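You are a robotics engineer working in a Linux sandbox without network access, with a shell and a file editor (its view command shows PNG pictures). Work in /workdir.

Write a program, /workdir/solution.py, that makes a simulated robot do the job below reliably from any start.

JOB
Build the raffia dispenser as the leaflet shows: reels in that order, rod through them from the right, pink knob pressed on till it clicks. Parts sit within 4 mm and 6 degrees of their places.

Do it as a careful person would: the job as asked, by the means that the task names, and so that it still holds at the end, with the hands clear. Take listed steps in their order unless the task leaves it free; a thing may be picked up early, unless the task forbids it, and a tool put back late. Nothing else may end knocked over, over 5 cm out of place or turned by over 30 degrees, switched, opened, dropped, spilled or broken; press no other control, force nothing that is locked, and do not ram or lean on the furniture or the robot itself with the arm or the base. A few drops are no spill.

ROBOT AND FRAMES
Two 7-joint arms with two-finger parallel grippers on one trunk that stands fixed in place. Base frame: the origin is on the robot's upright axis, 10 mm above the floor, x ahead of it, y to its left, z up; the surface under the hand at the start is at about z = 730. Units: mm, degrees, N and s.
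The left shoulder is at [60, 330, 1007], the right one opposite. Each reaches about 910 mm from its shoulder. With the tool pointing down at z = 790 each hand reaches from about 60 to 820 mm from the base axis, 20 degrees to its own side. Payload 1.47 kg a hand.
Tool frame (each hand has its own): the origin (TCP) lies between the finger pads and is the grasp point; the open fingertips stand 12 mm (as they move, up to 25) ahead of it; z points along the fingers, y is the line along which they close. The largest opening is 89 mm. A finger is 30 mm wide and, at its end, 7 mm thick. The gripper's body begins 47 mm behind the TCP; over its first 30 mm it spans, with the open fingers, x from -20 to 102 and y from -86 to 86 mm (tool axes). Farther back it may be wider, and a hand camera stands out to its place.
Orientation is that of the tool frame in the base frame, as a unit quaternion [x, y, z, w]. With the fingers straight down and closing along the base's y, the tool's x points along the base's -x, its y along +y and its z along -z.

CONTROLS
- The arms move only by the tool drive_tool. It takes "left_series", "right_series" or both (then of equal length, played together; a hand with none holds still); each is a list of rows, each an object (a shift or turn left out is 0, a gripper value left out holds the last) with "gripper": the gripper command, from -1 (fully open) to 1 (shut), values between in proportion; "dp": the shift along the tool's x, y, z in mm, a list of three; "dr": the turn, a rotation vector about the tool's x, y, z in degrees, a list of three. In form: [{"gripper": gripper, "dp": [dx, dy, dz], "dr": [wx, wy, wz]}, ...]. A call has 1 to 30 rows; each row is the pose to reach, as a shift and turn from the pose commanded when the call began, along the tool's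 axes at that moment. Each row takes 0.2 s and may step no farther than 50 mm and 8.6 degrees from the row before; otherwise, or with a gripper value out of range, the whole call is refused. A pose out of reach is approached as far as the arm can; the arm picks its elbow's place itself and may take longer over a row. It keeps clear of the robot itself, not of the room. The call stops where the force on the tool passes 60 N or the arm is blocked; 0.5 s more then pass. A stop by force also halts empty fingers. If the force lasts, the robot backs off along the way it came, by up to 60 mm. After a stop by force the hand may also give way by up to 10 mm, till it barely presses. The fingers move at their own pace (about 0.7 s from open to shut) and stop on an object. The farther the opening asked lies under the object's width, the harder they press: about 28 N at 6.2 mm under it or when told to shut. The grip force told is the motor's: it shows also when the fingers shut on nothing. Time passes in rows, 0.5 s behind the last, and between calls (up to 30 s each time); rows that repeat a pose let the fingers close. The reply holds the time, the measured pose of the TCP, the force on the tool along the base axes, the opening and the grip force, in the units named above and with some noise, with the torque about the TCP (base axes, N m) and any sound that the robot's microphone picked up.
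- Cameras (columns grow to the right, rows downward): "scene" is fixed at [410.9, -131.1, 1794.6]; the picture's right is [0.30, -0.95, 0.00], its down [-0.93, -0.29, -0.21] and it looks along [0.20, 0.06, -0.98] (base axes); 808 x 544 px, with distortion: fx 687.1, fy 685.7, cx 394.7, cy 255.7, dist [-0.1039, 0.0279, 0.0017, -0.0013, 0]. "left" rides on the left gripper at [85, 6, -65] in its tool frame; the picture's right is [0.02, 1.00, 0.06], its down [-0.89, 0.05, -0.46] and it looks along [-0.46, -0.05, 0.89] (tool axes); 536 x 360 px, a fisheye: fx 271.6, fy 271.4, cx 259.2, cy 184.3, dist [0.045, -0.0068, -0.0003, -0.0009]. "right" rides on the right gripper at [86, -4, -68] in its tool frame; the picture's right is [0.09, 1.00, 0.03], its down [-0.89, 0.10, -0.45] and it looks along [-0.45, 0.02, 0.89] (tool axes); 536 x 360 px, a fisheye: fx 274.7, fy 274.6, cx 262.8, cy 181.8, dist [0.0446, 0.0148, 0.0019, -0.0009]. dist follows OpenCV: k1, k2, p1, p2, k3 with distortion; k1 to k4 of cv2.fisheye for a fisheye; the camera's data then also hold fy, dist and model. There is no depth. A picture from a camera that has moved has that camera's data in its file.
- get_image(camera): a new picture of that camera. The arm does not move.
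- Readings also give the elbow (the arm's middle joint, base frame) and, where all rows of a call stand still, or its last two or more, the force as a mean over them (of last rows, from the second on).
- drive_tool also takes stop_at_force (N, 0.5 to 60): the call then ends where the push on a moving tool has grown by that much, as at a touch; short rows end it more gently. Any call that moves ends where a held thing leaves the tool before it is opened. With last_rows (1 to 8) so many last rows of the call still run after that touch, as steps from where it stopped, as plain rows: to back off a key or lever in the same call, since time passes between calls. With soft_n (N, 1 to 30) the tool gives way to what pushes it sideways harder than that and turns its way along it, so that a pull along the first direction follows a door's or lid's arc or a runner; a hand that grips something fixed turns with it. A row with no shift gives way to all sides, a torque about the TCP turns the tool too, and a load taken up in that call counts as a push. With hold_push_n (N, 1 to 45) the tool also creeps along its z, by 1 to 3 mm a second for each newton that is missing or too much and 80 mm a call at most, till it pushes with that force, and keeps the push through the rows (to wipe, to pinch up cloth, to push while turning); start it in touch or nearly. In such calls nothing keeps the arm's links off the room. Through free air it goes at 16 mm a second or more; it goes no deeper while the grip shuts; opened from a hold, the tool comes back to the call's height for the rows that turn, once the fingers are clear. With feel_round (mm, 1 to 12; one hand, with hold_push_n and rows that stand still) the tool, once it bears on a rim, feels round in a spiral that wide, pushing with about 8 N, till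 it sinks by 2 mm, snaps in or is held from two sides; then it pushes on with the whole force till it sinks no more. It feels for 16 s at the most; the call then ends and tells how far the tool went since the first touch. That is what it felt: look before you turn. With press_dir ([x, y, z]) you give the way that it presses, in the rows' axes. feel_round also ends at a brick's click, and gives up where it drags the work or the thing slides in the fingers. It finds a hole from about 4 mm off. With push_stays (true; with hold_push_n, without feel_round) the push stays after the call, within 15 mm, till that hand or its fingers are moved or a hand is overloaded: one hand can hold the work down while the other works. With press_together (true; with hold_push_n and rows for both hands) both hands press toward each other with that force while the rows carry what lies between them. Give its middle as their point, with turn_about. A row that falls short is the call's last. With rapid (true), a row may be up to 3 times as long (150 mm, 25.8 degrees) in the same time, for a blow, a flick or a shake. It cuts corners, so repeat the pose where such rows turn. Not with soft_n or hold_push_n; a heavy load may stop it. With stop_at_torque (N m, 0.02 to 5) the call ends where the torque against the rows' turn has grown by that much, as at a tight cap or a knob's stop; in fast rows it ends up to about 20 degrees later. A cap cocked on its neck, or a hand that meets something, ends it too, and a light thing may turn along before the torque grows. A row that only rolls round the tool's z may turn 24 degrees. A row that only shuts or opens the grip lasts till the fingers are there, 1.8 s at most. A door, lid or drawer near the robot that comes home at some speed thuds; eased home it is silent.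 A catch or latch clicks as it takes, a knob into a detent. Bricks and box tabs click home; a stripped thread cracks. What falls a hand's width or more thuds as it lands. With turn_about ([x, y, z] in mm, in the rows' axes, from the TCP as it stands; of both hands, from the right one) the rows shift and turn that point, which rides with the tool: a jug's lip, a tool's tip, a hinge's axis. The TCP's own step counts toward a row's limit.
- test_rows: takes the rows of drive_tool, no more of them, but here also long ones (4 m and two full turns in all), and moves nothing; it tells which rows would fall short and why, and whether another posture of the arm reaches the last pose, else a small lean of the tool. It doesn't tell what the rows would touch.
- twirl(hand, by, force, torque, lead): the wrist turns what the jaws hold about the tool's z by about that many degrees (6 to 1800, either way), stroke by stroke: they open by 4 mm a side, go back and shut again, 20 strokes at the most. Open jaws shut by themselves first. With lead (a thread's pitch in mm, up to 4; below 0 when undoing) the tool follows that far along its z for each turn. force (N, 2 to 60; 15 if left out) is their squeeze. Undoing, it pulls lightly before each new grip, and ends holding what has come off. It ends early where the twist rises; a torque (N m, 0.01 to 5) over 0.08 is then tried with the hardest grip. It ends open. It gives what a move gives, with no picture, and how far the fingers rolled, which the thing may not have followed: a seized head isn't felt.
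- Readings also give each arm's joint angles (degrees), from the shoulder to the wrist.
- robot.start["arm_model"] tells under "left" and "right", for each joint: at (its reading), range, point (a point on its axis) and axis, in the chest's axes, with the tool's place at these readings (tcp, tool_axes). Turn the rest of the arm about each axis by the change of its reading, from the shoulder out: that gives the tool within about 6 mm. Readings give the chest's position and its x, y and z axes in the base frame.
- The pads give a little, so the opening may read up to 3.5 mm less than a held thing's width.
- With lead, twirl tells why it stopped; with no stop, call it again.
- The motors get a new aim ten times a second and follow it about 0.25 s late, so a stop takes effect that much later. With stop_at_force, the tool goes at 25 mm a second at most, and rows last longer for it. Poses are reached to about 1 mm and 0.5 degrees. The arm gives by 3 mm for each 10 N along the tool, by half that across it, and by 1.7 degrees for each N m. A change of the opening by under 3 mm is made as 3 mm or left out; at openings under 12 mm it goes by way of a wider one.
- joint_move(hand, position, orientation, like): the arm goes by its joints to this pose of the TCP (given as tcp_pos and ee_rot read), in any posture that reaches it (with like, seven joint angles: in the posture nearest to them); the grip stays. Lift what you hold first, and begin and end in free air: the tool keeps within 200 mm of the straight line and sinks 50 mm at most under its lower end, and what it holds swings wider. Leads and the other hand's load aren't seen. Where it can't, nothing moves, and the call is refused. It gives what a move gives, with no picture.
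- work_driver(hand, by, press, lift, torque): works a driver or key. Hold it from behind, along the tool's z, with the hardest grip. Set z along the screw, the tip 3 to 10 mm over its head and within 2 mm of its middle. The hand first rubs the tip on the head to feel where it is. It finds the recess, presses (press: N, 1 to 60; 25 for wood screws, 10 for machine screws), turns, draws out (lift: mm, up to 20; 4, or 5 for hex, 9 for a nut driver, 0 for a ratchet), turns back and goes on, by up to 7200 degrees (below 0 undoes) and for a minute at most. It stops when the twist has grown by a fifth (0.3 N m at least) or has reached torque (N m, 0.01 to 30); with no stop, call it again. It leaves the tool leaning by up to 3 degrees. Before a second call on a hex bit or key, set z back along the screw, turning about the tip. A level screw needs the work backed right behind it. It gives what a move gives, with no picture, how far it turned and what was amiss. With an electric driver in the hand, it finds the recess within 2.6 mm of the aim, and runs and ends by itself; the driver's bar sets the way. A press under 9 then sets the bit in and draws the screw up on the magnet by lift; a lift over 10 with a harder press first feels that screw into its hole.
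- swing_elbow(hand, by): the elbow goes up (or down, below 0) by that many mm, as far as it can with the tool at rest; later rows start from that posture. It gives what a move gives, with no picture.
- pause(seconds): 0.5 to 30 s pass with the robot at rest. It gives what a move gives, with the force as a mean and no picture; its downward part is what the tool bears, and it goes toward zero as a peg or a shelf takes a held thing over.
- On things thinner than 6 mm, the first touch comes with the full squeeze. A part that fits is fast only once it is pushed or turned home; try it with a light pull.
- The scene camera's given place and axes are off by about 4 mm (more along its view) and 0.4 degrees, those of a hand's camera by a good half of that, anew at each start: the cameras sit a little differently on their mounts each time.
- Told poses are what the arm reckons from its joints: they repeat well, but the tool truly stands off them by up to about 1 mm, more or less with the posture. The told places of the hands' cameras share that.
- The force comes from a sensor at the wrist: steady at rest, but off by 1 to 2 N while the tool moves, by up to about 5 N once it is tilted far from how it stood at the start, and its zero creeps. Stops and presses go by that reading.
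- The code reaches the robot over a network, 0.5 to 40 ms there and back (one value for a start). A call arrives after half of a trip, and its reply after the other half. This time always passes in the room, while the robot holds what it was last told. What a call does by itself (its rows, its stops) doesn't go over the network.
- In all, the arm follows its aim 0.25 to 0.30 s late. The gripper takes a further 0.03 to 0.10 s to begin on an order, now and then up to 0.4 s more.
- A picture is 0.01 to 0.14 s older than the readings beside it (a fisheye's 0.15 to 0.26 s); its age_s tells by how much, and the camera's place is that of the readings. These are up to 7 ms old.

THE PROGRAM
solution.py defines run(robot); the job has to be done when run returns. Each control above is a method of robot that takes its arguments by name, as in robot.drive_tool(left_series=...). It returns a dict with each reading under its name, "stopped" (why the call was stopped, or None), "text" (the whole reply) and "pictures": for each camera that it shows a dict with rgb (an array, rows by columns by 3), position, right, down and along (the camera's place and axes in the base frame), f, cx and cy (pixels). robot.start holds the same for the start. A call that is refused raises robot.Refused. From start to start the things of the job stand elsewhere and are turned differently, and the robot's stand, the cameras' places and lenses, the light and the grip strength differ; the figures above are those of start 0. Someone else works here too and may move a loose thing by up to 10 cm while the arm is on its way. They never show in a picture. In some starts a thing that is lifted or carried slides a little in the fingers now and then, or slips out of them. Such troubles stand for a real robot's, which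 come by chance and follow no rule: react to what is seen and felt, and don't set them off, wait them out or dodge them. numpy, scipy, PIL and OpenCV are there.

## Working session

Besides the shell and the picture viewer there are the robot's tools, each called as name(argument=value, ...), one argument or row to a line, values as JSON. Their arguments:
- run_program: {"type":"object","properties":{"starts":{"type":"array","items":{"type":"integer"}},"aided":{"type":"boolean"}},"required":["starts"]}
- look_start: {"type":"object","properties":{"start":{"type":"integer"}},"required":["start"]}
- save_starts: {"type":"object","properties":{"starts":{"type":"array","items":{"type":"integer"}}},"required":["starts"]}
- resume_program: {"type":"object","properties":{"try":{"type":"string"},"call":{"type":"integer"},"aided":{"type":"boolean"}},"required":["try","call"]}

Start 0 reads:
clock: 0.0
left_tcp_pos: [419.9, 195.6, 1051.0]
left_ee_rot: [0.0, 1.0, 0.0, 0.0]
left_force: [0.0, 0.0, 0.0]
left_torque: [0.0, 0.0, 0.0]
left_opening: 88.9
left_gripper_force: 0.1
left_joint angles: [71.9, -26.4, -41.7, 121.2, -17.5, 79.6, -143.3]
left_elbow: [64.0, 431.0, 1287.1]
right_tcp_pos: [415.6, -204.0, 1037.7]
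right_ee_rot: [0.0, 1.0, 0.0, 0.0]
right_force: [0.0, 0.0, 0.0]
right_torque: [0.0, 0.0, 0.0]
right_opening: 88.9
right_gripper_force: 0.0
right_joint angles: [65.4, -26.1, -37.7, 124.6, -16.0, 77.1, -145.7]
right_elbow: [51.1, -427.1, 1288.0]
chest position: [0.2, 0.1, 1007.0]
chest axes: [[1.0, -0.0003, 0.0], [0.0003, 1.0, 0.0], [0.0, 0.0, 1.0]]
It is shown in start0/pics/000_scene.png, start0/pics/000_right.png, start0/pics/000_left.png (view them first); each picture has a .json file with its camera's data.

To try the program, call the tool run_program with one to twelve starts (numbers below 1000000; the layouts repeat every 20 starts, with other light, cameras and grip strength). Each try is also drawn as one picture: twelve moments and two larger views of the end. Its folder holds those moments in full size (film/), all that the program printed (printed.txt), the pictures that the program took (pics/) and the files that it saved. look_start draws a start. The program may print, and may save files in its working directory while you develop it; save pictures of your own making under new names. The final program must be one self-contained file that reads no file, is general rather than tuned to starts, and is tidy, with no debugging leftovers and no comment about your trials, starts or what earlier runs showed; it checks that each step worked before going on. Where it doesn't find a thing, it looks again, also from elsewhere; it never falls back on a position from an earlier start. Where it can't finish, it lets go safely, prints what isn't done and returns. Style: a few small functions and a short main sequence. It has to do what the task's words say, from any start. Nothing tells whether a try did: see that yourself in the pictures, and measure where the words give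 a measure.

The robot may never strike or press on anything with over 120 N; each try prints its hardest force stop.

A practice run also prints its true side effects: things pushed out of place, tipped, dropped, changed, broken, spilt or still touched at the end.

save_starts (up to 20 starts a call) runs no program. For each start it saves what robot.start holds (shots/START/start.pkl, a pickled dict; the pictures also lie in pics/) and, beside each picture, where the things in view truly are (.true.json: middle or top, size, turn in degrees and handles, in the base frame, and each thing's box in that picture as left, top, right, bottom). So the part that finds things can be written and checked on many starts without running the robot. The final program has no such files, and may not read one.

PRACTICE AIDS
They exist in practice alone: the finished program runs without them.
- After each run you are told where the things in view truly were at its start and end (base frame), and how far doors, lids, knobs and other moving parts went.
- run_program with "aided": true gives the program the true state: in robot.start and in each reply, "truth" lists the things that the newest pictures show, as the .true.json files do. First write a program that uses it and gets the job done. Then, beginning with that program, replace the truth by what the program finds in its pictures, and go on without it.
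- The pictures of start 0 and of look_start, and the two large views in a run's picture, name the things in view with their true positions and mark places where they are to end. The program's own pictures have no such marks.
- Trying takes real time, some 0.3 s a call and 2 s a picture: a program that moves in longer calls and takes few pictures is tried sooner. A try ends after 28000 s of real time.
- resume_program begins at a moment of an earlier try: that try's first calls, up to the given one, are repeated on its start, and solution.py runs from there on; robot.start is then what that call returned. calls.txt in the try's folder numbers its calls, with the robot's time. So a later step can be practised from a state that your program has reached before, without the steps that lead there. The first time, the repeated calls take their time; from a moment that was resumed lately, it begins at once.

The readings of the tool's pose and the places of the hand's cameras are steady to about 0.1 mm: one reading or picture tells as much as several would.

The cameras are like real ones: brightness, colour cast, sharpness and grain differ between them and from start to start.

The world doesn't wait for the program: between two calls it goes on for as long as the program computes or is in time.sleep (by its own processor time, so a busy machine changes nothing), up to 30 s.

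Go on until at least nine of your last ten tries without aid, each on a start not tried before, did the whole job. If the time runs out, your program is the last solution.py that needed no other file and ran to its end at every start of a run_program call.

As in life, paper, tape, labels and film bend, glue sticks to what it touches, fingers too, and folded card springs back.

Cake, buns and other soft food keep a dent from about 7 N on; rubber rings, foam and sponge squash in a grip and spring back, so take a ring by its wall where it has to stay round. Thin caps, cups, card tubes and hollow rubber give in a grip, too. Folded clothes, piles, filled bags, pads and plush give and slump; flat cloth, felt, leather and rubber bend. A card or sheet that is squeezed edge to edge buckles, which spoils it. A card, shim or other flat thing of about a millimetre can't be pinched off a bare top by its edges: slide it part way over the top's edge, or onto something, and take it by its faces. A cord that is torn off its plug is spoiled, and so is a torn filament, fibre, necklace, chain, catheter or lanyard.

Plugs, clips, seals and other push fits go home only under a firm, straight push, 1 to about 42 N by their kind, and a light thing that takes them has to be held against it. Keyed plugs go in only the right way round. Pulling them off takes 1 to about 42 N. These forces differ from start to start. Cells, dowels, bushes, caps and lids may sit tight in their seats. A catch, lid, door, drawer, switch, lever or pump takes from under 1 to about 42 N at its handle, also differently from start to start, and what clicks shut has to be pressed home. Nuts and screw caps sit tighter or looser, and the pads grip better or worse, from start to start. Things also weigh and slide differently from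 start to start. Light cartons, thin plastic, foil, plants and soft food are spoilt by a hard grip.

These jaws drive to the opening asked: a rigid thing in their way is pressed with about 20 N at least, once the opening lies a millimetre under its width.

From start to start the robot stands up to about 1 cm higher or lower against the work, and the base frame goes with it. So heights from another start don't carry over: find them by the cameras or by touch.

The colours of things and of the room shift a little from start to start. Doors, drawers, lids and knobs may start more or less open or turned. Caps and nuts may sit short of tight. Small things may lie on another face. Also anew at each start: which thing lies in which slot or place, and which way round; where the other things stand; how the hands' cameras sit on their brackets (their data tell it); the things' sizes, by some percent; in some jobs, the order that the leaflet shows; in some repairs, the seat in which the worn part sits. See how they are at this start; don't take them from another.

```bash
cd /workdir; ls -laR . | head -50; cat start0/pics/*.json; nproc; free -g; python3 -c "import cv2, numpy, scipy; print(cv2.__version__, numpy.__version__, scipy.__version__)"; python3 --version; pip list 2>/dev/null
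```

```text
.:
total 16
drwxr-xr-x  4 agent agent 4096 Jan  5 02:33 .
drwxr-xr-x 22 root  root  4096 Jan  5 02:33 ..
drwxr-xr-x  2 agent agent 4096 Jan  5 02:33 pics
drwxr-xr-x  3 agent agent 4096 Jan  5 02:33 start0

./pics:
total 8
drwxr-xr-x 2 agent agent 4096 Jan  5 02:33 .
drwxr-xr-x 4 agent agent 4096 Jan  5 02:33 ..

./start0:
total 12
drwxr-xr-x 3 agent agent 4096 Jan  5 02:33 .
drwxr-xr-x 4 agent agent 4096 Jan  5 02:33 ..
drwxr-xr-x 2 agent agent 4096 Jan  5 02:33 pics

./start0/pics:
total 1152
drwxr-xr-x 2 agent agent   4096 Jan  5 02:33 .
drwxr-xr-x 3 agent agent   4096 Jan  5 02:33 ..
-rw-r--r-- 1 agent agent    275 Jan  1  1970 000_left.json
-rw-r--r-- 1 agent agent 274002 Jan  1  1970 000_left.png
-rw-r--r-- 1 agent agent    273 Jan  1  1970 000_right.json
-rw-r--r-- 1 agent agent 276985 Jan  1  1970 000_right.png
-rw-r--r-- 1 agent agent    275 Jan  1  1970 000_scene.json
-rw-r--r-- 1 agent agent 605064 Jan  1  1970 000_scene.png
{"position": [335.0, 201.2, 1115.1], "right": [-0.0199, 0.9977, -0.0643], "down": [0.8867, 0.0473, 0.4597], "along": [0.4618, -0.0478, -0.8857], "f": 271.6, "cx": 259.2, "cy": 184.3, "fy": 271.4, "dist": [0.045, -0.0068, -0.0003, -0.0009], "model": "fisheye", "age_s": 0.203}{"position": [329.6, -207.8, 1105.4], "right": [-0.0942, 0.9951, -0.0288], "down": [0.8859, 0.097, 0.4537], "along": [0.4543, 0.0173, -0.8908], "f": 274.7, "cx": 262.8, "cy": 181.8, "fy": 274.6, "dist": [0.0446, 0.0148, 0.0019, -0.0009], "model": "fisheye", "age_s": 0.239}{"position": [410.9, -131.1, 1794.6], "right": [0.2986, -0.9544, 0.0], "down": [-0.9324, -0.2917, -0.2134], "along": [0.2036, 0.0637, -0.977], "f": 687.1, "cx": 394.7, "cy": 255.7, "fy": 685.7, "dist": [-0.1039, 0.0279, 0.0017, -0.0013, 0], "model": "radial", "age_s": 0.023}2
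               total        used        free      shared  buff/cache   available
Mem:               3           0           3           0           0           3
Swap:              0           0           0
4.12.0 2.3.5 1.16.1
Python 3.13.15
```

View /workdir/start0/pics/000_scene.png

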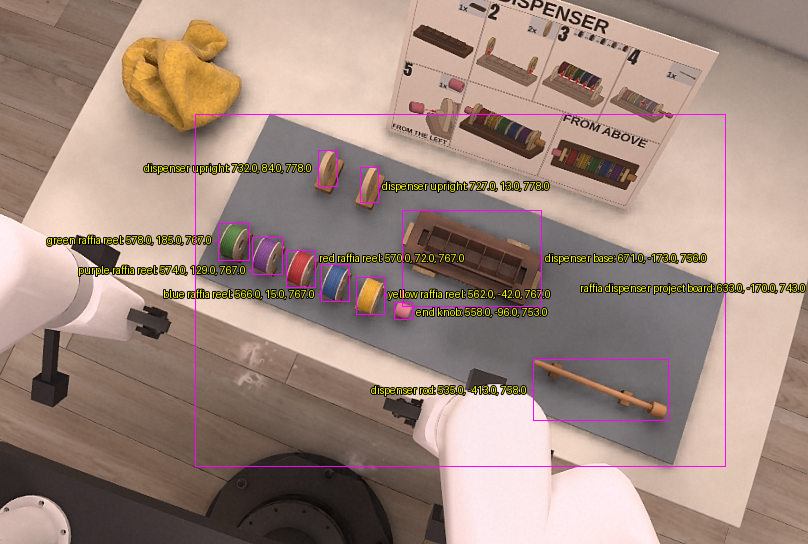

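View /workdir/start0/pics/000_right.png

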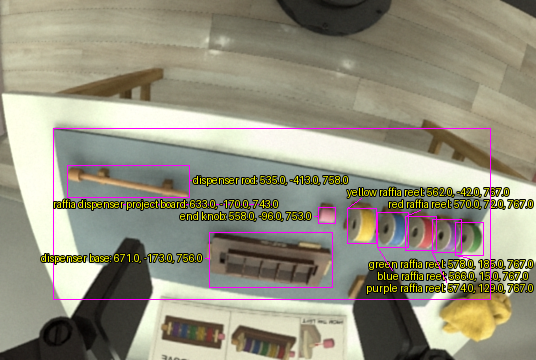

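View /workdir/start0/pics/000_left.png

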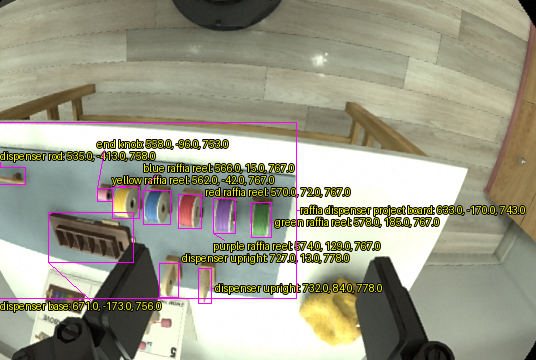

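save_starts(
  starts=[0,1,2,3,4,5,6,7,8,9,10,11,12,13,14,15,16,17,18,19],
)

```text
shots/0: start.pkl, pics/000_scene.true.json, pics/000_right.true.json, pics/000_left.true.json
shots/1: start.pkl, pics/000_scene.true.json, pics/000_right.true.json, pics/000_left.true.json
shots/2: start.pkl, pics/000_scene.true.json, pics/000_right.true.json, pics/000_left.true.json
shots/3: start.pkl, pics/000_scene.true.json, pics/000_right.true.json, pics/000_left.true.json
shots/4: start.pkl, pics/000_scene.true.json, pics/000_right.true.json, pics/000_left.true.json
shots/5: start.pkl, pics/000_scene.true.json, pics/000_right.true.json, pics/000_left.true.json
shots/6: start.pkl, pics/000_scene.true.json, pics/000_right.true.json, pics/000_left.true.json
shots/7: start.pkl, pics/000_scene.true.json, pics/000_right.true.json, pics/000_left.true.json
shots/8: start.pkl, pics/000_scene.true.json, pics/000_right.true.json, pics/000_left.true.json
shots/9: start.pkl, pics/000_scene.true.json, pics/000_right.true.json, pics/000_left.true.json
shots/10: start.pkl, pics/000_scene.true.json, pics/000_right.true.json, pics/000_left.true.json
shots/11: start.pkl, pics/000_scene.true.json, pics/000_right.true.json, pics/000_left.true.json
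shots/12: start.pkl, pics/000_scene.true.json, pics/000_right.true.json, pics/000_left.true.json
shots/13: start.pkl, pics/000_scene.true.json, pics/000_right.true.json, pics/000_left.true.json
shots/14: start.pkl, pics/000_scene.true.json, pics/000_right.true.json, pics/000_left.true.json
shots/15: start.pkl, pics/000_scene.true.json, pics/000_right.true.json, pics/000_left.true.json
shots/16: start.pkl, pics/000_scene.true.json, pics/000_right.true.json, pics/000_left.true.json
shots/17: start.pkl, pics/000_scene.true.json, pics/000_right.true.json, pics/000_left.true.json
shots/18: start.pkl, pics/000_scene.true.json, pics/000_right.true.json, pics/000_left.true.json
shots/19: start.pkl, pics/000_scene.true.json, pics/000_right.true.json, pics/000_left.true.json
```

```bash
cd /workdir; ls -R shots/0; cat shots/0/pics/000_scene.true.json; python3 -c "
import pickle
d=pickle.load(open('shots/0/start.pkl','rb'))
for k,v in d.items():
    if k=='pictures':
        for c,p in v.items(): print(c,{a:(b if a!='rgb' else b.shape) for a,b in p.items()})
    else: print(k,v)
"
```

```text
shots/0:
pics
start.pkl

shots/0/pics:
000_left.json
000_left.png
000_left.true.json
000_right.json
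000_right.png
000_right.true.json
000_scene.json
000_scene.png
000_scene.true.json
{"time_s": 0.0, "things": [{"name": "dispenser upright", "centre": [727.0, 13.0, 778.0], "size": [45.0, 9.0, 71.0], "yaw": 176.0, "tilt": 0, "foot_top_z": [743.0, 814.0], "box": [360, 167, 378, 202]}, {"name": "dispenser upright", "centre": [732.0, 84.0, 778.0], "size": [45.0, 9.0, 71.0], "yaw": 176.0, "tilt": 0, "foot_top_z": [743.0, 814.0], "box": [318, 150, 337, 186]}, {"name": "red raffia reel", "centre": [570.0, 72.0, 767.0], "size": [51.0, 51.0, 25.0], "yaw": -175.0, "tilt": 90, "foot_top_z": [742.0, 793.0], "box": [286, 250, 315, 287]}, {"name": "yellow raffia reel", "centre": [562.0, -42.0, 767.0], "size": [51.0, 51.0, 25.0], "yaw": -175.0, "tilt": 90, "foot_top_z": [742.0, 793.0], "box": [356, 277, 384, 314]}, {"name": "green raffia reel", "centre": [578.0, 185.0, 767.0], "size": [51.0, 51.0, 25.0], "yaw": -174.0, "tilt": 90, "foot_top_z": [742.0, 793.0], "box": [218, 223, 249, 260]}, {"name": "blue raffia reel", "centre": [566.0, 15.0, 767.0], "size": [51.0, 51.0, 25.0], "yaw": -175.0, "tilt": 90, "foot_top_z": [742.0, 793.0], "box": [321, 264, 349, 301]}, {"name": "purple raffia reel", "centre": [574.0, 129.0, 767.0], "size": [51.0, 51.0, 25.0], "yaw": -174.0, "tilt": 90, "foot_top_z": [742.0, 793.0], "box": [252, 237, 282, 274]}, {"name": "dispenser rod", "centre": [535.0, -413.0, 758.0], "size": [21.0, 21.0, 210.0], "yaw": -87.0, "tilt": 90, "foot_top_z": [747.0, 768.0], "box": [533, 359, 668, 420]}, {"name": "end knob", "centre": [558.0, -96.0, 753.0], "size": [21.0, 21.0, 23.0], "yaw": -94.0, "tilt": 90, "foot_top_z": [743.0, 764.0], "box": [394, 302, 412, 319]}, {"name": "raffia dispenser project board", "centre": [633.0, -170.0, 743.0], "size": [796.0, 294.0, 25.0], "yaw":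 -94.0, "tilt": 0, "foot_top_z": [730.0, 755.0], "box": [195, 114, 725, 466]}, {"name": "dispenser base", "centre": [671.0, -173.0, 756.0], "size": [204.0, 85.0, 35.0], "yaw": -94.0, "tilt": 0, "foot_top_z": [739.0, 774.0], "box": [402, 210, 541, 306]}]}stopped None
text clock: 0.0
left_tcp_pos: [419.9, 195.6, 1051.0]
left_ee_rot: [0.0, 1.0, 0.0, 0.0]
left_force: [0.0, 0.0, 0.0]
left_torque: [0.0, 0.0, 0.0]
left_opening: 88.9
left_gripper_force: 0.1
left_joint angles: [71.9, -26.4, -41.7, 121.2, -17.5, 79.6, -143.3]
left_elbow: [64.0, 431.0, 1287.1]
right_tcp_pos: [415.6, -204.0, 1037.7]
right_ee_rot: [0.0, 1.0, 0.0, 0.0]
right_force: [0.0, 0.0, 0.0]
right_torque: [0.0, 0.0, 0.0]
right_opening: 88.9
right_gripper_force: 0.0
right_joint angles: [65.4, -26.1, -37.7, 124.6, -16.0, 77.1, -145.7]
right_elbow: [51.1, -427.1, 1288.0]
chest position: [0.2, 0.1, 1007.0]
chest axes: [[1.0, -0.0003, 0.0], [0.0003, 1.0, 0.0], [0.0, 0.0, 1.0]]
clock 0.0
left_tcp_pos [419.9, 195.6, 1051.0]
left_ee_rot [0.0, 1.0, 0.0, 0.0]
left_force [0.0, 0.0, 0.0]
left_torque [0.0, 0.0, 0.0]
left_opening 88.9
left_gripper_force 0.1
left_joint angles [71.9, -26.4, -41.7, 121.2, -17.5, 79.6, -143.3]
left_elbow [64.0, 431.0, 1287.1]
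right_tcp_pos [415.6, -204.0, 1037.7]
right_ee_rot [0.0, 1.0, 0.0, 0.0]
right_force [0.0, 0.0, 0.0]
right_torque [0.0, 0.0, 0.0]
right_opening 88.9
right_gripper_force 0.0
right_joint angles [65.4, -26.1, -37.7, 124.6, -16.0, 77.1, -145.7]
right_elbow [51.1, -427.1, 1288.0]
chest position [0.2, 0.1, 1007.0]
chest axes [[1.0, -0.0003, 0.0], [0.0003, 1.0, 0.0], [0.0, 0.0, 1.0]]
scene {'position': array([ 410.9, -131.1, 1794.6]), 'right': array([ 0.2986, -0.9544,  0.    ]), 'down': array([-0.9324, -0.2917, -0.2134]), 'along': array([ 0.2036,  0.0637, -0.977 ]), 'f': 687.1, 'cx': 394.7, 'cy': 255.7, 'fy': 685.7, 'dist': array([-0.1039,  0.0279,  0.0017, -0.0013,  0.    ]), 'model': 'radial', 'age_s': 0.023, 'rgb': (544, 808, 3)}
right {'position': array([ 329.6, -207.8, 1105.4]), 'right': array([-0.0942,  0.9951, -0.0288]), 'down': array([0.8859, 0.097 , 0.4537]), 'along': array([ 0.4543,  0.0173, -0.8908]), 'f': 274.7, 'cx': 262.8, 'cy': 181.8, 'fy': 274.6, 'dist': array([ 0.0446,  0.0148,  0.0019, -0.0009]), 'model': 'fisheye', 'age_s': 0.239, 'rgb': (360, 536, 3)}
left {'position': array([ 335. ,  201.2, 1115.1]), 'right': array([-0.0199,  0.9977, -0.0643]), 'down': array([0.8867, 0.0473, 0.4597]), 'along': array([ 0.4618, -0.0478, -0.8857]), 'f': 271.6, 'cx': 259.2, 'cy': 184.3, 'fy': 271.4, 'dist': array([ 0.045 , -0.0068, -0.0003, -0.0009]), 'model': 'fisheye', 'age_s': 0.203, 'rgb': (360, 536, 3)}
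arm_model {'left': {'at': [71.95, -26.41, -41.69, 121.24, -17.49, 79.58, -143.33], 'range': [[-175.0, 175.0], [-116.0, 118.0], [-175.0, 175.0], [-3.0, 181.0], [-175.0, 175.0], [-95.0, 178.0], [-175.0, 175.0]], 'point': [[60.0, 330.0, 0.0], [60.0, 330.0, 0.0], [19.6, 453.9, 262.4], [63.7, 431.3, 279.9], [358.7, 241.1, 290.7], [358.7, 241.1, 290.7], [419.7, 195.8, 193.7]], 'axis': [[0.0, 0.0, -1.0], [0.9508, 0.3099, 0.0], [0.1378, -0.4229, -0.8956], [0.5254, 0.7978, -0.2958], [-0.7894, 0.5868, 0.1806], [0.5966, 0.8026, -0.0002], [-0.0001, 0.0003, 1.0]], 'slides': [False, False, False, False, False, False, False], 'tcp': [419.7, 195.7, 43.9], 'tool_axes': [[-1.0, -0.0007, -0.0001], [-0.0007, 1.0, -0.0003], [0.0001, -0.0003, -1.0]]}, 'right': {'at': [65.38, -26.09, -37.69, 124.58, -16.03, 77.08, -145.69], 'range': [[-175.0, 175.0], [-116.0, 118.0], [-175.0, 175.0], [-3.0, 181.0], [-175.0, 175.0], [-95.0, 178.0], [-175.0, 175.0]], 'point': [[60.0, -330.0, 0.0], [60.0, -330.0, 0.0], [6.3, -447.1, 263.1], [51.0, -426.6, 281.4], [352.7, -246.8, 277.6], [352.7, -246.8, 277.6], [415.5, -204.0, 180.6]], 'axis': [[0.0, 0.0, 1.0], [-0.9091, 0.4167, 0.0], [-0.1832, -0.3998, 0.8981], [-0.4906, 0.8289, 0.2689], [0.8054, 0.5491, -0.2232], [-0.5634, 0.8262, -0.0003], [0.0005, 0.0, -1.0]], 'slides': [False, False, False, False, False, False, False], 'tcp': [415.6, -204.0, 30.8], 'tool_axes': [[-1.0, 0.0003, -0.0005], [0.0003, 1.0, 0.0], [0.0005, 0.0, -1.0]]}}
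```

```bash
cd /workdir; mkdir -p dev; python3 -c "
import json
for s in range(20):
    t=json.load(open(f'shots/{s}/pics/000_scene.true.json'))['things']
    print('---',s)
    for x in t: print('  ',x['name'][:22].ljust(22),x['centre'],x['size'],x['yaw'],x['tilt'],x['foot_top_z']) if (s<4 or 'reel' not in x['name'] or 'red' in x['name']) else None
" | sed 's/\.0//g'
python3 -c "
from PIL import Image
for k in range(2):
    W=Image.new('RGB',(808*2,544*2))
    for i in range(4):
        W.paste(Image.open(f'/workdir/shots/{k*4+i}/pics/000_scene.png'),((i%2)*808,(i//2)*544))
    W.save(f'/workdir/dev/m{k}.png')
"
```

```text
--- 0
   dispenser upright      [727, 13, 778] [45, 9, 71] 176 0 [743, 814]
   dispenser upright      [732, 84, 778] [45, 9, 71] 176 0 [743, 814]
   red raffia reel        [570, 72, 767] [51, 51, 25] -175 90 [742, 793]
   yellow raffia reel     [562, -42, 767] [51, 51, 25] -175 90 [742, 793]
   green raffia reel      [578, 185, 767] [51, 51, 25] -174 90 [742, 793]
   blue raffia reel       [566, 15, 767] [51, 51, 25] -175 90 [742, 793]
   purple raffia reel     [574, 129, 767] [51, 51, 25] -174 90 [742, 793]
   dispenser rod          [535, -413, 758] [21, 21, 210] -87 90 [747, 768]
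   end knob               [558, -96, 753] [21, 21, 23] -94 90 [743, 764]
   raffia dispenser proje [633, -170, 743] [796, 294, 25] -94 0 [730, 755]
   dispenser base         [671, -173, 756] [204, 85, 35] -94 0 [739, 774]
--- 1
   dispenser upright      [697, -1, 788] [47, 10, 74] -180 0 [751, 825]
   dispenser upright      [696, 74, 788] [47, 10, 74] -180 0 [751, 825]
   red raffia reel        [528, 49, 776] [53, 53, 26] -178 90 [750, 803]
   yellow raffia reel     [529, -63, 777] [53, 53, 26] -93 90 [750, 803]
   green raffia reel      [528, 167, 777] [53, 53, 26] 97 90 [750, 803]
   blue raffia reel       [528, -11, 776] [53, 53, 26] -177 90 [750, 803]
   purple raffia reel     [528, 108, 776] [53, 53, 26] -179 90 [750, 803]
   dispenser rod          [529, -459, 767] [22, 22, 220] -66 90 [756, 777]
   end knob               [529, -127, 762] [22, 22, 24] -93 90 [751, 773]
   raffia dispenser proje [613, -199, 751] [831, 307, 26] -90 0 [738, 764]
   dispenser base         [652, -198, 765] [213, 89, 37] -90 0 [747, 783]
--- 2
   dispenser upright      [526, 21, 787] [46, 10, 72] -173 0 [751, 823]
   dispenser upright      [518, 93, 787] [46, 10, 72] -173 0 [751, 823]
   red raffia reel        [357, 50, 776] [52, 52, 25] -54 90 [750, 802]
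   yellow raffia reel     [371, -65, 776] [52, 52, 25] -55 90 [750, 802]
   green raffia reel      [344, 165, 776] [52, 52, 25] -53 90 [750, 802]
   blue raffia reel       [364, -7, 776] [52, 52, 25] -54 90 [750, 802]
   purple raffia reel     [351, 108, 776] [52, 52, 25] -53 90 [750, 802]
   dispenser rod          [414, -442, 766] [21, 21, 214] -38 90 [755, 777]
   end knob               [377, -120, 761] [21, 21, 23] -85 90 [751, 772]
   dispenser base         [505, -176, 765] [208, 87, 36] -83 0 [747, 782]
   raffia dispenser proje [467, -180, 751] [811, 299, 25] -83 0 [738, 763]
   raffia dispenser leafl [749, -176, 871] [420, 193, 265] -80 0 [738, 1003]Traceback (most recent call last):
  File "<string>", line 6, in <module>
    for x in t: print('  ',x['name'][:22].ljust(22),x['centre'],x['size'],x['yaw'],x['tilt'],x['foot_top_z']) if (s<4 or 'reel' not in x['name'] or 'red' in x['name']) else None
                                                                ~^^^^^^^^
KeyError: 'size'
```

View /workdir/dev/m0.png

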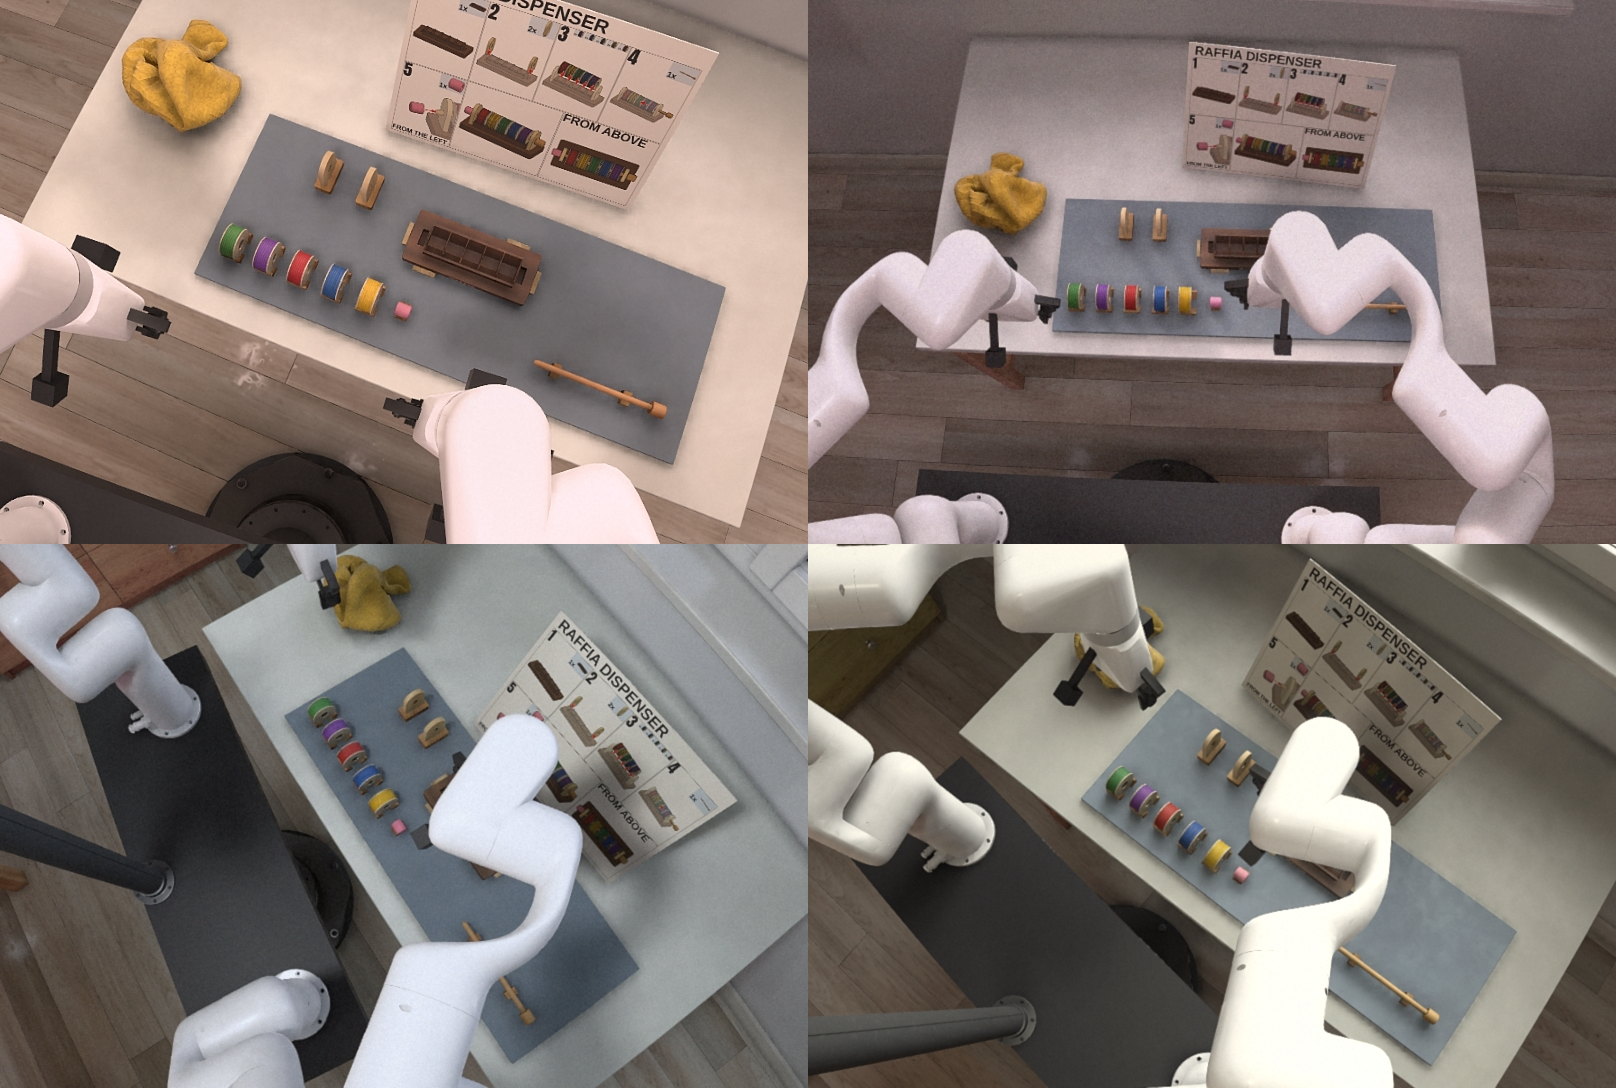

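```bash
cd /workdir; python3 -c "
import json, pickle, numpy as np
for s in range(20):
    T={}
    for c in ['scene','left','right']:
        for x in json.load(open(f'shots/{s}/pics/000_{c}.true.json'))['things']:
            T[(x['name'],tuple(x.get('centre',x.get('top',[0]))))]=x
    b=[x for x in T.values() if 'board' in x['name']][0]
    d=pickle.load(open(f'shots/{s}/start.pkl','rb'))
    print('---',s,b['centre'],b['size'],b['yaw'],b['foot_top_z'],'L',np.round(d['left_tcp_pos']),'R',np.round(d['right_tcp_pos']))
    a=np.radians(b['yaw']+90); sc=b['size'][0]/800
    R=np.array([[np.cos(a),np.sin(a),0],[-np.sin(a),np.cos(a),0],[0,0,1]])
    out=[]
    for x in T.values():
        if x is b: continue
        if 'size' not in x: out.append(str(x)[:70]); continue
        p=R@(np.array(x['centre'])-b['centre'])/sc
        n=x['name'].replace('dispenser ','').replace('raffia ','').replace(' reel','')[:6]
        out.append(f'{n}({p[0]:.0f},{p[1]:.0f})'+(f'y{(x[\"yaw\"]-b[\"yaw\"]):.0f}' if n in('leafle','uprigh','base') else ''))
    print('   ',' '.join(out))
" | sed 's/\.0//g'
python3 -c "
from PIL import Image
im=Image.open('/workdir/shots/0/pics/000_scene.png')
im.crop((190,110,570,330)).resize((1520,880),Image.LANCZOS).save('/workdir/dev/a.png')
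im.crop((380,0,730,220)).resize((1400,880),Image.LANCZOS).save('/workdir/dev/b.png')
"
```

```text
--- 0 [633, -170, 743] [796, 294, 25] -94 [730, 755] L [ 420.  196. 1051.] R [ 416. -204. 1038.]
    uprigh(81,190)y270 uprigh(81,262)y270 red(-80,238) yellow(-80,123) green(-80,352) blue(-80,181) purple(-80,296) rod(-81,-250) end kn(-80,69) base(38,-0)y0
--- 1 [613, -199, 751] [831, 307, 26] -90 [738, 764] L [ 414.  206. 1058.] R [ 442. -218. 1085.]
    uprigh(81,191)y-90 uprigh(80,263)y-90 red(-82,239) yellow(-81,131) green(-82,352) blue(-82,181) purple(-82,296) rod(-81,-250) end kn(-81,69) base(38,1)y0
--- 2 [467, -180, 751] [811, 299, 25] -83 [738, 763] L [ 407.  222. 1079.] R [ 453. -224. 1025.]
    uprigh(82,190)y-90 uprigh(83,261)y-90 red(-80,238) yellow(-80,124) green(-79,353) blue(-80,182) purple(-79,296) rod(-83,-250) end kn(-81,70) base(38,-1)y0 leafle(277,-30)y3 {'name': 'yellow t-shirt', 'centre': [543, 389, 773], 'corners':
--- 3 [464, -171, 749] [816, 301, 25] -84 [736, 761] L [ 422.  189. 1043.] R [ 443. -132.  996.]
    uprigh(81,191)y-90 uprigh(81,263)y-90 red(-81,238) yellow(-81,124) green(-81,353) blue(-82,181) purple(-81,295) rod(-80,-251) end kn(-81,69) base(38,-0)y0 leafle(296,88)y-8 {'name': 'yellow t-shirt', 'centre': [545, 397, 771], 'corners':
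--- 4 [458, -75, 755] [783, 289, 24] -86 [743, 767] L [ 467.  438. 1074.] R [ 490. -105. 1004.]
    uprigh(82,190)y-90 uprigh(82,262)y-90 red(-81,238) yellow(-80,124) green(-80,353) blue(-81,181) purple(-80,295) rod(-81,-250) end kn(-80,69) base(38,0)y0 {'name': 'yellow t-shirt', 'centre': [562, 490, 778], 'corners': leafle(331,-86)y12
--- 5 [575, -181, 753] [825, 304, 26] -86 [740, 766] L [ 418.  197. 1030.] R [ 441. -139. 1058.]
    uprigh(82,191)y-90 uprigh(82,262)y-90 red(-80,239) yellow(-80,124) green(-79,353) blue(-80,182) purple(-79,296) rod(-82,-250) end kn(-81,70) base(38,0)y0 {'name': 'yellow t-shirt', 'centre': [680, 384, 775], 'corners':
--- 6 [576, -179, 749] [817, 302, 25] -91 [736, 762] L [ 441.  243. 1031.] R [ 570. -281.  992.]
    uprigh(80,190)y270 uprigh(80,262)y270 red(-82,238) yellow(-81,123) green(-83,352) blue(-82,181) purple(-83,294) rod(-80,-251) end kn(-82,75) base(38,-0)y0 leafle(263,41)y1 {'name': 'yellow t-shirt', 'centre': [724, 375, 771], 'corners':
--- 7 [484, -221, 747] [813, 300, 25] -90 [735, 760] L [ 447.  119. 1031.] R [ 392. -246. 1055.]
    uprigh(81,191)y-90 uprigh(80,262)y-90 red(-82,237) yellow(-82,123) green(-83,351) blue(-82,180) purple(-82,294) rod(-80,-251) end kn(-81,68) base(38,0)y0 {'name': 'yellow t-shirt', 'centre': [623, 336, 770], 'corners':
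--- 8 [483, -184, 755] [782, 288, 24] -91 [743, 767] L [ 431.  167. 1062.] R [ 422. -189. 1038.]
    uprigh(81,191)y270 uprigh(80,261)y270 red(-82,237) yellow(-81,123) green(-82,352) blue(-81,181) purple(-82,303) rod(-81,-251) end kn(-81,68) base(38,-0)y0 {'name': 'yellow t-shirt', 'centre': [632, 370, 778], 'corners': leafle(327,61)y7
--- 9 [571, -186, 746] [831, 307, 26] -86 [733, 759] L [ 370.  126. 1083.] R [ 468. -194. 1069.]
    uprigh(81,191)y-90 uprigh(81,263)y-90 red(-81,238) yellow(-81,124) green(-81,353) blue(-81,181) purple(-82,295) rod(-81,-250) end kn(-81,69) base(38,0)y0
--- 10 [393, -182, 760] [785, 290, 24] -89 [748, 772] L [ 367.  136. 1078.] R [ 375. -113. 1089.]
    uprigh(80,191)y-90 uprigh(79,263)y-90 red(-82,238) yellow(-81,123) green(-84,352) blue(-82,181) purple(-83,295) rod(-79,-251) end kn(-81,68) base(38,0)y0 leafle(293,111)y-1 {'name': 'yellow t-shirt', 'centre': [521, 377, 783], 'corners':
--- 11 [425, -283, 744] [814, 300, 25] -96 [732, 757] L [ 490.  117. 1006.] R [ 486. -382. 1077.]
    uprigh(82,190)y270 uprigh(81,262)y270 red(-80,239) yellow(-80,124) green(-81,352) blue(-80,181) purple(-81,296) rod(-81,-250) end kn(-80,69) {'name': 'yellow t-shirt', 'centre': [624, 256, 767], 'corners': base(39,0)y0 leafle(318,-87)y-5
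--- 12 [618, -176, 761] [816, 301, 25] -87 [748, 773] L [ 424.  185. 1056.] R [ 414. -205. 1027.]
    uprigh(81,190)y-90 uprigh(80,262)y-90 red(-81,238) yellow(-81,124) green(-81,349) blue(-81,181) purple(-81,295) rod(-81,-250) end kn(-81,69) base(38,-0)y0
--- 13 [482, -186, 745] [836, 309, 26] -92 [732, 758] L [ 513.  227. 1001.] R [ 440. -143. 1033.]
    uprigh(82,190)y270 uprigh(83,261)y270 red(-79,239) yellow(-80,125) green(-78,353) blue(-80,181) purple(-79,296) rod(-82,-250) end kn(-80,69) base(38,-1)y0 {'name': 'yellow t-shirt', 'centre': [646, 364, 767], 'corners': leafle(319,-26)y-2
--- 14 [398, -121, 755] [805, 297, 25] -93 [743, 768] L [ 404.  226. 1088.] R [ 383.  -78. 1088.]
    uprigh(80,191)y270 uprigh(79,262)y270 red(-83,237) yellow(-82,123) green(-84,352) blue(-82,180) purple(-83,294) rod(-79,-251) end kn(-82,67) base(38,-0)y0 {'name': 'yellow t-shirt', 'centre': [564, 428, 778], 'corners': leafle(308,-64)y4
--- 15 [420, -297, 747] [781, 288, 24] -96 [734, 759] L [ 386.   69. 1057.] R [ 425. -347. 1002.]
    uprigh(80,192)y270 uprigh(78,263)y270 red(-83,238) yellow(-82,123) green(-84,353) blue(-83,181) purple(-84,295) rod(-79,-250) end kn(-81,69) base(38,1)y0 leafle(329,-53)y5 {'name': 'yellow t-shirt', 'centre': [614, 244, 769], 'corners':
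--- 16 [441, -244, 743] [838, 309, 26] -85 [730, 756] L [435. 156. 990.] R [ 595. -280. 1004.]
    uprigh(82,190)y-90 uprigh(82,262)y-90 red(-80,239) yellow(-80,124) green(-79,353) blue(-80,181) purple(-80,295) rod(-81,-250) end kn(-80,69) leafle(303,10)y1 base(38,0)y0 {'name': 'yellow t-shirt', 'centre': [535, 323, 765], 'corners':
--- 17 [582, -173, 751] [829, 306, 26] -97 [738, 764] L [ 399.  235. 1078.] R [ 432. -166. 1021.]
    uprigh(81,191)y270 uprigh(81,262)y270 red(-82,238) yellow(-81,123) green(-81,353) blue(-81,181) purple(-81,295) rod(-80,-251) end kn(-80,69) base(38,-0)y0
--- 18 [449, -212, 762] [827, 305, 26] -87 [750, 775] L [ 447.  120. 1046.] R [ 426. -180. 1002.]
    uprigh(81,190)y-90 uprigh(81,262)y-90 red(-81,242) yellow(-81,123) green(-81,352) blue(-82,181) purple(-81,295) rod(-80,-251) end kn(-81,68) base(39,-0)y0 {'name': 'yellow t-shirt', 'centre': [560, 351, 785], 'corners': leafle(304,88)y-11
--- 19 [589, -172, 762] [818, 302, 25] -88 [750, 775] L [ 432.  166. 1010.] R [ 424. -186. 1058.]
    uprigh(83,190)y-90 uprigh(83,261)y-90 red(-79,239) yellow(-80,124) green(-78,353) blue(-80,182) purple(-79,295) rod(-82,-251) end kn(-80,69) base(38,-0)y0 {'name': 'yellow t-shirt', 'centre': [715, 388, 785], 'corners':
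```

View /workdir/dev/a.png

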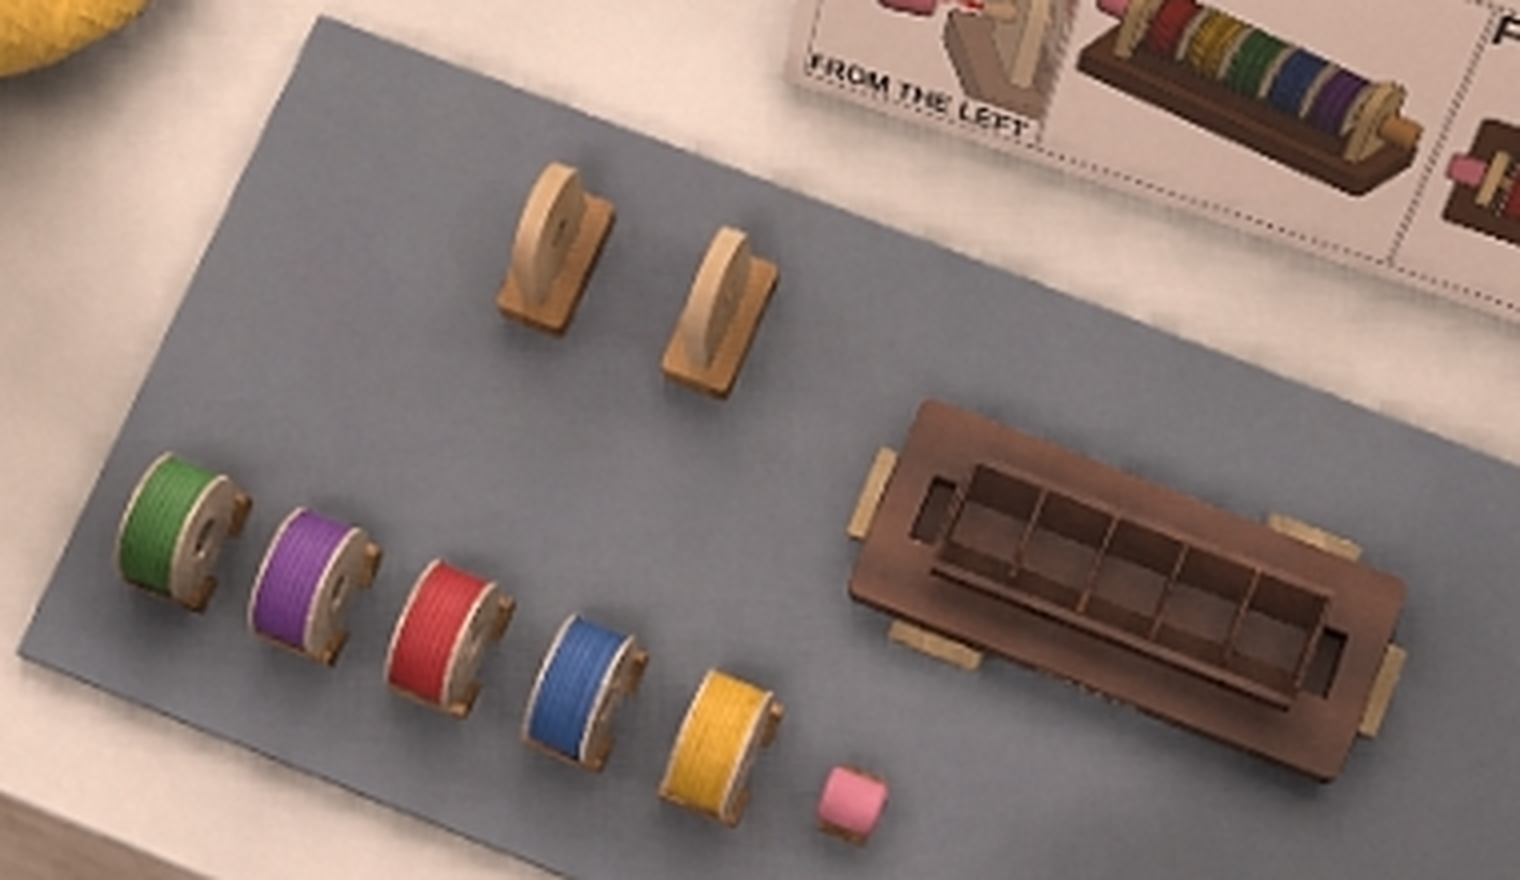

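View /workdir/dev/b.png

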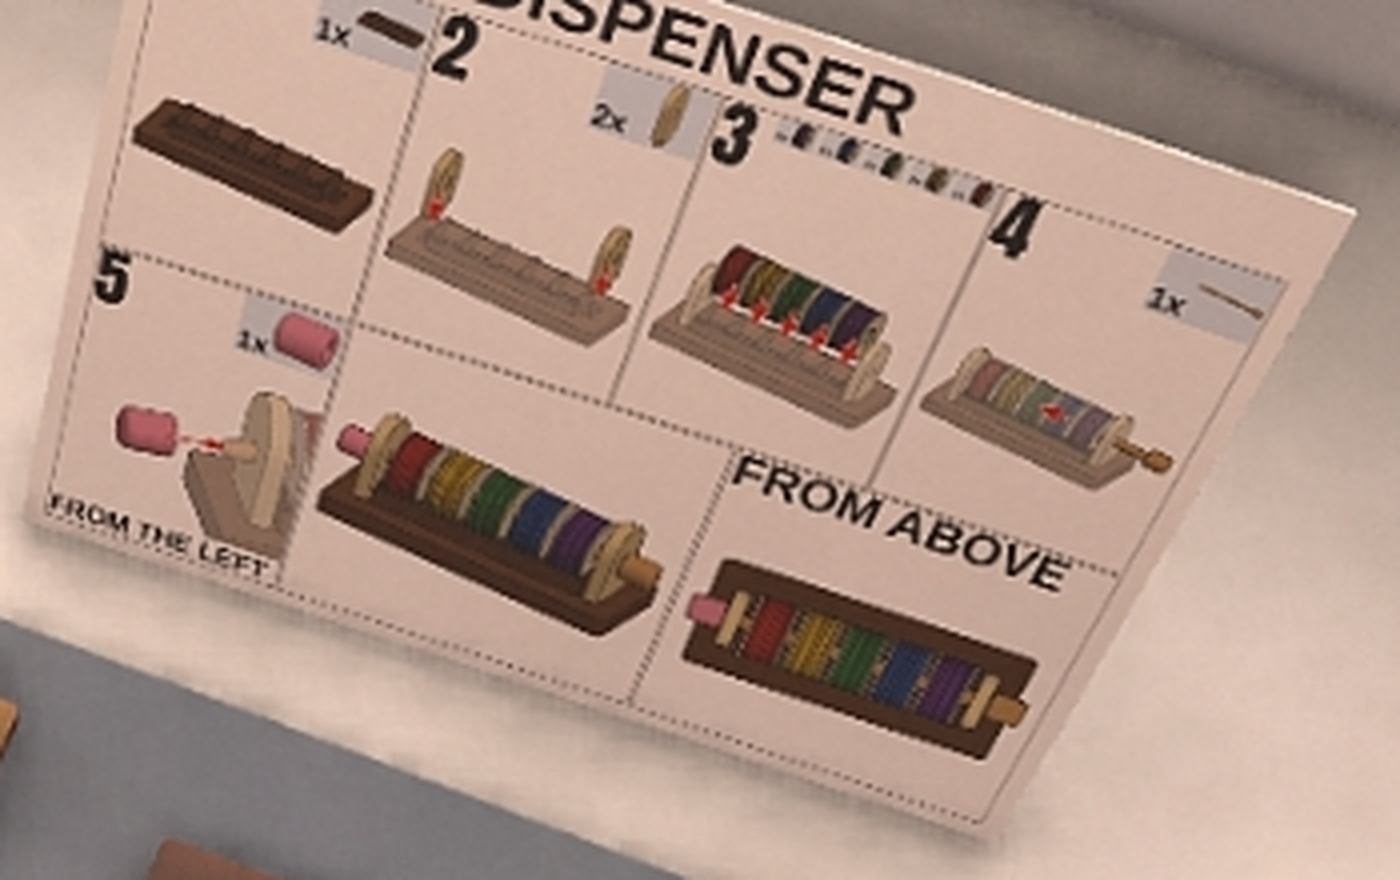

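```bash
cd /workdir; cat > dev/cam.py <<'E'
import numpy as np, cv2, json, pickle
from PIL import Image
def K(p): return np.array([[p['f'],0,p['cx']],[0,p.get('fy',p['f']),p['cy']],[0,0,1.]])
def axes(p): return np.array([p['right'],p['down'],p['along']],float)
def project(p,P):
    P=np.asarray(P,float); sh=P.shape[:-1]
    c=(P.reshape(-1,3)-p['position'])@axes(p).T
    d=np.asarray(p['dist'],float)
    if p['model']=='fisheye':
        r=np.hypot(c[:,0],c[:,1])+1e-9; th=np.arctan2(r,c[:,2]); t2=th*th
        k=th*(1+t2*(d[0]+t2*(d[1]+t2*(d[2]+t2*d[3]))))/r
        x,y=c[:,0]*k,c[:,1]*k
    else:
        a,b=c[:,0]/c[:,2],c[:,1]/c[:,2]; r2=a*a+b*b
        k=1+r2*(d[0]+r2*(d[1]+r2*d[4]))
        x=a*k+2*d[2]*a*b+d[3]*(r2+2*a*a); y=b*k+d[2]*(r2+2*b*b)+2*d[3]*a*b
    return np.stack([p['f']*x+p['cx'],p['fy']*y+p['cy']],-1).reshape(sh+(2,))
def rays(p,uv):
    uv=np.asarray(uv,float).reshape(-1,1,2); d=np.asarray(p['dist'],float)
    n=cv2.fisheye.undistortPoints(uv,K(p),d) if p['model']=='fisheye' else cv2.undistortPoints(uv,K(p),d)
    r=np.c_[n.reshape(-1,2),np.ones(len(n))]@axes(p)
    return r/np.linalg.norm(r,axis=1,keepdims=True)
def onz(p,uv,z):
    r=rays(p,uv); o=np.asarray(p['position'],float)
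    return o+r*((z-o[2])/r[:,2])[:,None]
def load(path):
    p=json.load(open(path.replace('.png','.json'))); p['rgb']=np.array(Image.open(path).convert('RGB'))
    for k in('position','right','down','along','dist'): p[k]=np.array(p[k],float)
    return p
def sample(p,P,img=None):
    uv=project(p,P).astype(np.float32)
    return cv2.remap(p['rgb'] if img is None else img,uv[...,0],uv[...,1],cv2.INTER_CUBIC)
def truth(s):
    T={}
    for c in ['scene','left','right']:
        for x in json.load(open(f'/workdir/shots/{s}/pics/000_{c}.true.json'))['things']:
            T[(x['name'],tuple(x.get('centre',[0])))]=x
    return list(T.values())
E
cd dev; python3 -c "
from cam import *
tiles=[]
for s in range(20):
    b=[x for x in truth(s) if 'board' in x['name']][0]
    p=pickle.load(open(f'../shots/{s}/start.pkl','rb'))['pictures']['scene']
    X,Y=np.meshgrid(np.arange(480,80,-1.6),np.arange(320,-320,-1.6),indexing='ij')
    P=np.stack([X+b['centre'][0],Y+b['centre'][1],0*X+800],-1)
    t=sample(p,P); cv2.putText(t,str(s),(5,20),0,0.7,(255,0,0),2); tiles.append(t)
    print(s,p['position'],p['f'],p['rgb'].shape,end=' | ')
    q=pickle.load(open(f'../shots/{s}/start.pkl','rb'))['pictures']
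    print([(q[c]['f'],q[c]['rgb'].shape[:2],q[c]['model']) for c in ('left','right')])
Image.fromarray(np.vstack([np.hstack(tiles[i*4:i*4+4]) for i in range(5)])).save('a.png')
"
```

```text
0 [ 410.9 -131.1 1794.6] 687.1 (544, 808, 3) | [(271.6, (360, 536), 'fisheye'), (274.7, (360, 536), 'fisheye')]
1 [ 132.8 -106.3 2129. ] 673.5 (544, 808, 3) | [(249.8, (360, 536), 'fisheye'), (272.1, (360, 536), 'fisheye')]
2 [ 262.9 -349.5 1771.8] 541.0 (544, 808, 3) | [(244.8, (360, 536), 'fisheye'), (254.4, (360, 536), 'fisheye')]
3 [ 191.6 -215.8 1829.1] 596.5 (544, 808, 3) | [(276.8, (360, 536), 'fisheye'), (243.8, (360, 536), 'fisheye')]
4 [ 279.4 -629.  1584.4] 673.3 (544, 808, 3) | [(275.6, (360, 536), 'fisheye'), (276.5, (360, 536), 'fisheye')]
5 [ 366.6 -125.  1790. ] 515.5 (544, 808, 3) | [(278.5, (360, 536), 'fisheye'), (251.5, (360, 536), 'fisheye')]
6 [ 221.5 -123.4 1760.2] 680.3 (544, 808, 3) | [(267.9, (360, 536), 'fisheye'), (257.5, (360, 536), 'fisheye')]
7 [ 196.2 -126.7 1799.3] 595.1 (544, 808, 3) | [(261.4, (360, 536), 'fisheye'), (257.1, (360, 536), 'fisheye')]
8 [ 225.7 -135.2 1786.4] 680.3 (544, 808, 3) | [(262.5, (360, 536), 'fisheye'), (264.7, (360, 536), 'fisheye')]
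9 [ 251.1 -121.2 1828.1] 660.3 (544, 808, 3) | [(251.3, (360, 536), 'fisheye'), (249.6, (360, 536), 'fisheye')]
10 [  26.8  -13.5 2135.5] 673.5 (544, 808, 3) | [(272.4, (360, 536), 'fisheye'), (251.2, (360, 536), 'fisheye')]
11 [ 158.6  -63.  1792.5] 511.2 (544, 808, 3) | [(274.3, (360, 536), 'fisheye'), (263.1, (360, 536), 'fisheye')]
12 [ 396.8 -131.4 1869.4] 633.2 (544, 808, 3) | [(266.4, (360, 536), 'fisheye'), (259.1, (360, 536), 'fisheye')]
13 [ 121.1  237.8 2082.1] 632.5 (544, 808, 3) | [(263.3, (360, 536), 'fisheye'), (270.8, (360, 536), 'fisheye')]
14 [ 105.2 -655.8 1601.1] 643.1 (544, 808, 3) | [(249.7, (360, 536), 'fisheye'), (243.7, (360, 536), 'fisheye')]
15 [ -62.9  259.5 1464.2] 662.7 (544, 808, 3) | [(258.6, (360, 536), 'fisheye'), (257.8, (360, 536), 'fisheye')]
16 [ 134.8 -148.  1790.1] 606.1 (544, 808, 3) | [(237.3, (360, 536), 'fisheye'), (252.3, (360, 536), 'fisheye')]
17 [ 315.6 -103.1 1808.3] 673.5 (544, 808, 3) | [(245.0, (360, 536), 'fisheye'), (253.0, (360, 536), 'fisheye')]
18 [ 194.3 -131.  1859. ] 571.0 (544, 808, 3) | [(261.2, (360, 536), 'fisheye'), (268.7, (360, 536), 'fisheye')]
19 [ 297.  -124.4 1827. ] 622.6 (544, 808, 3) | [(257.9, (360, 536), 'fisheye'), (248.5, (360, 536), 'fisheye')]
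```

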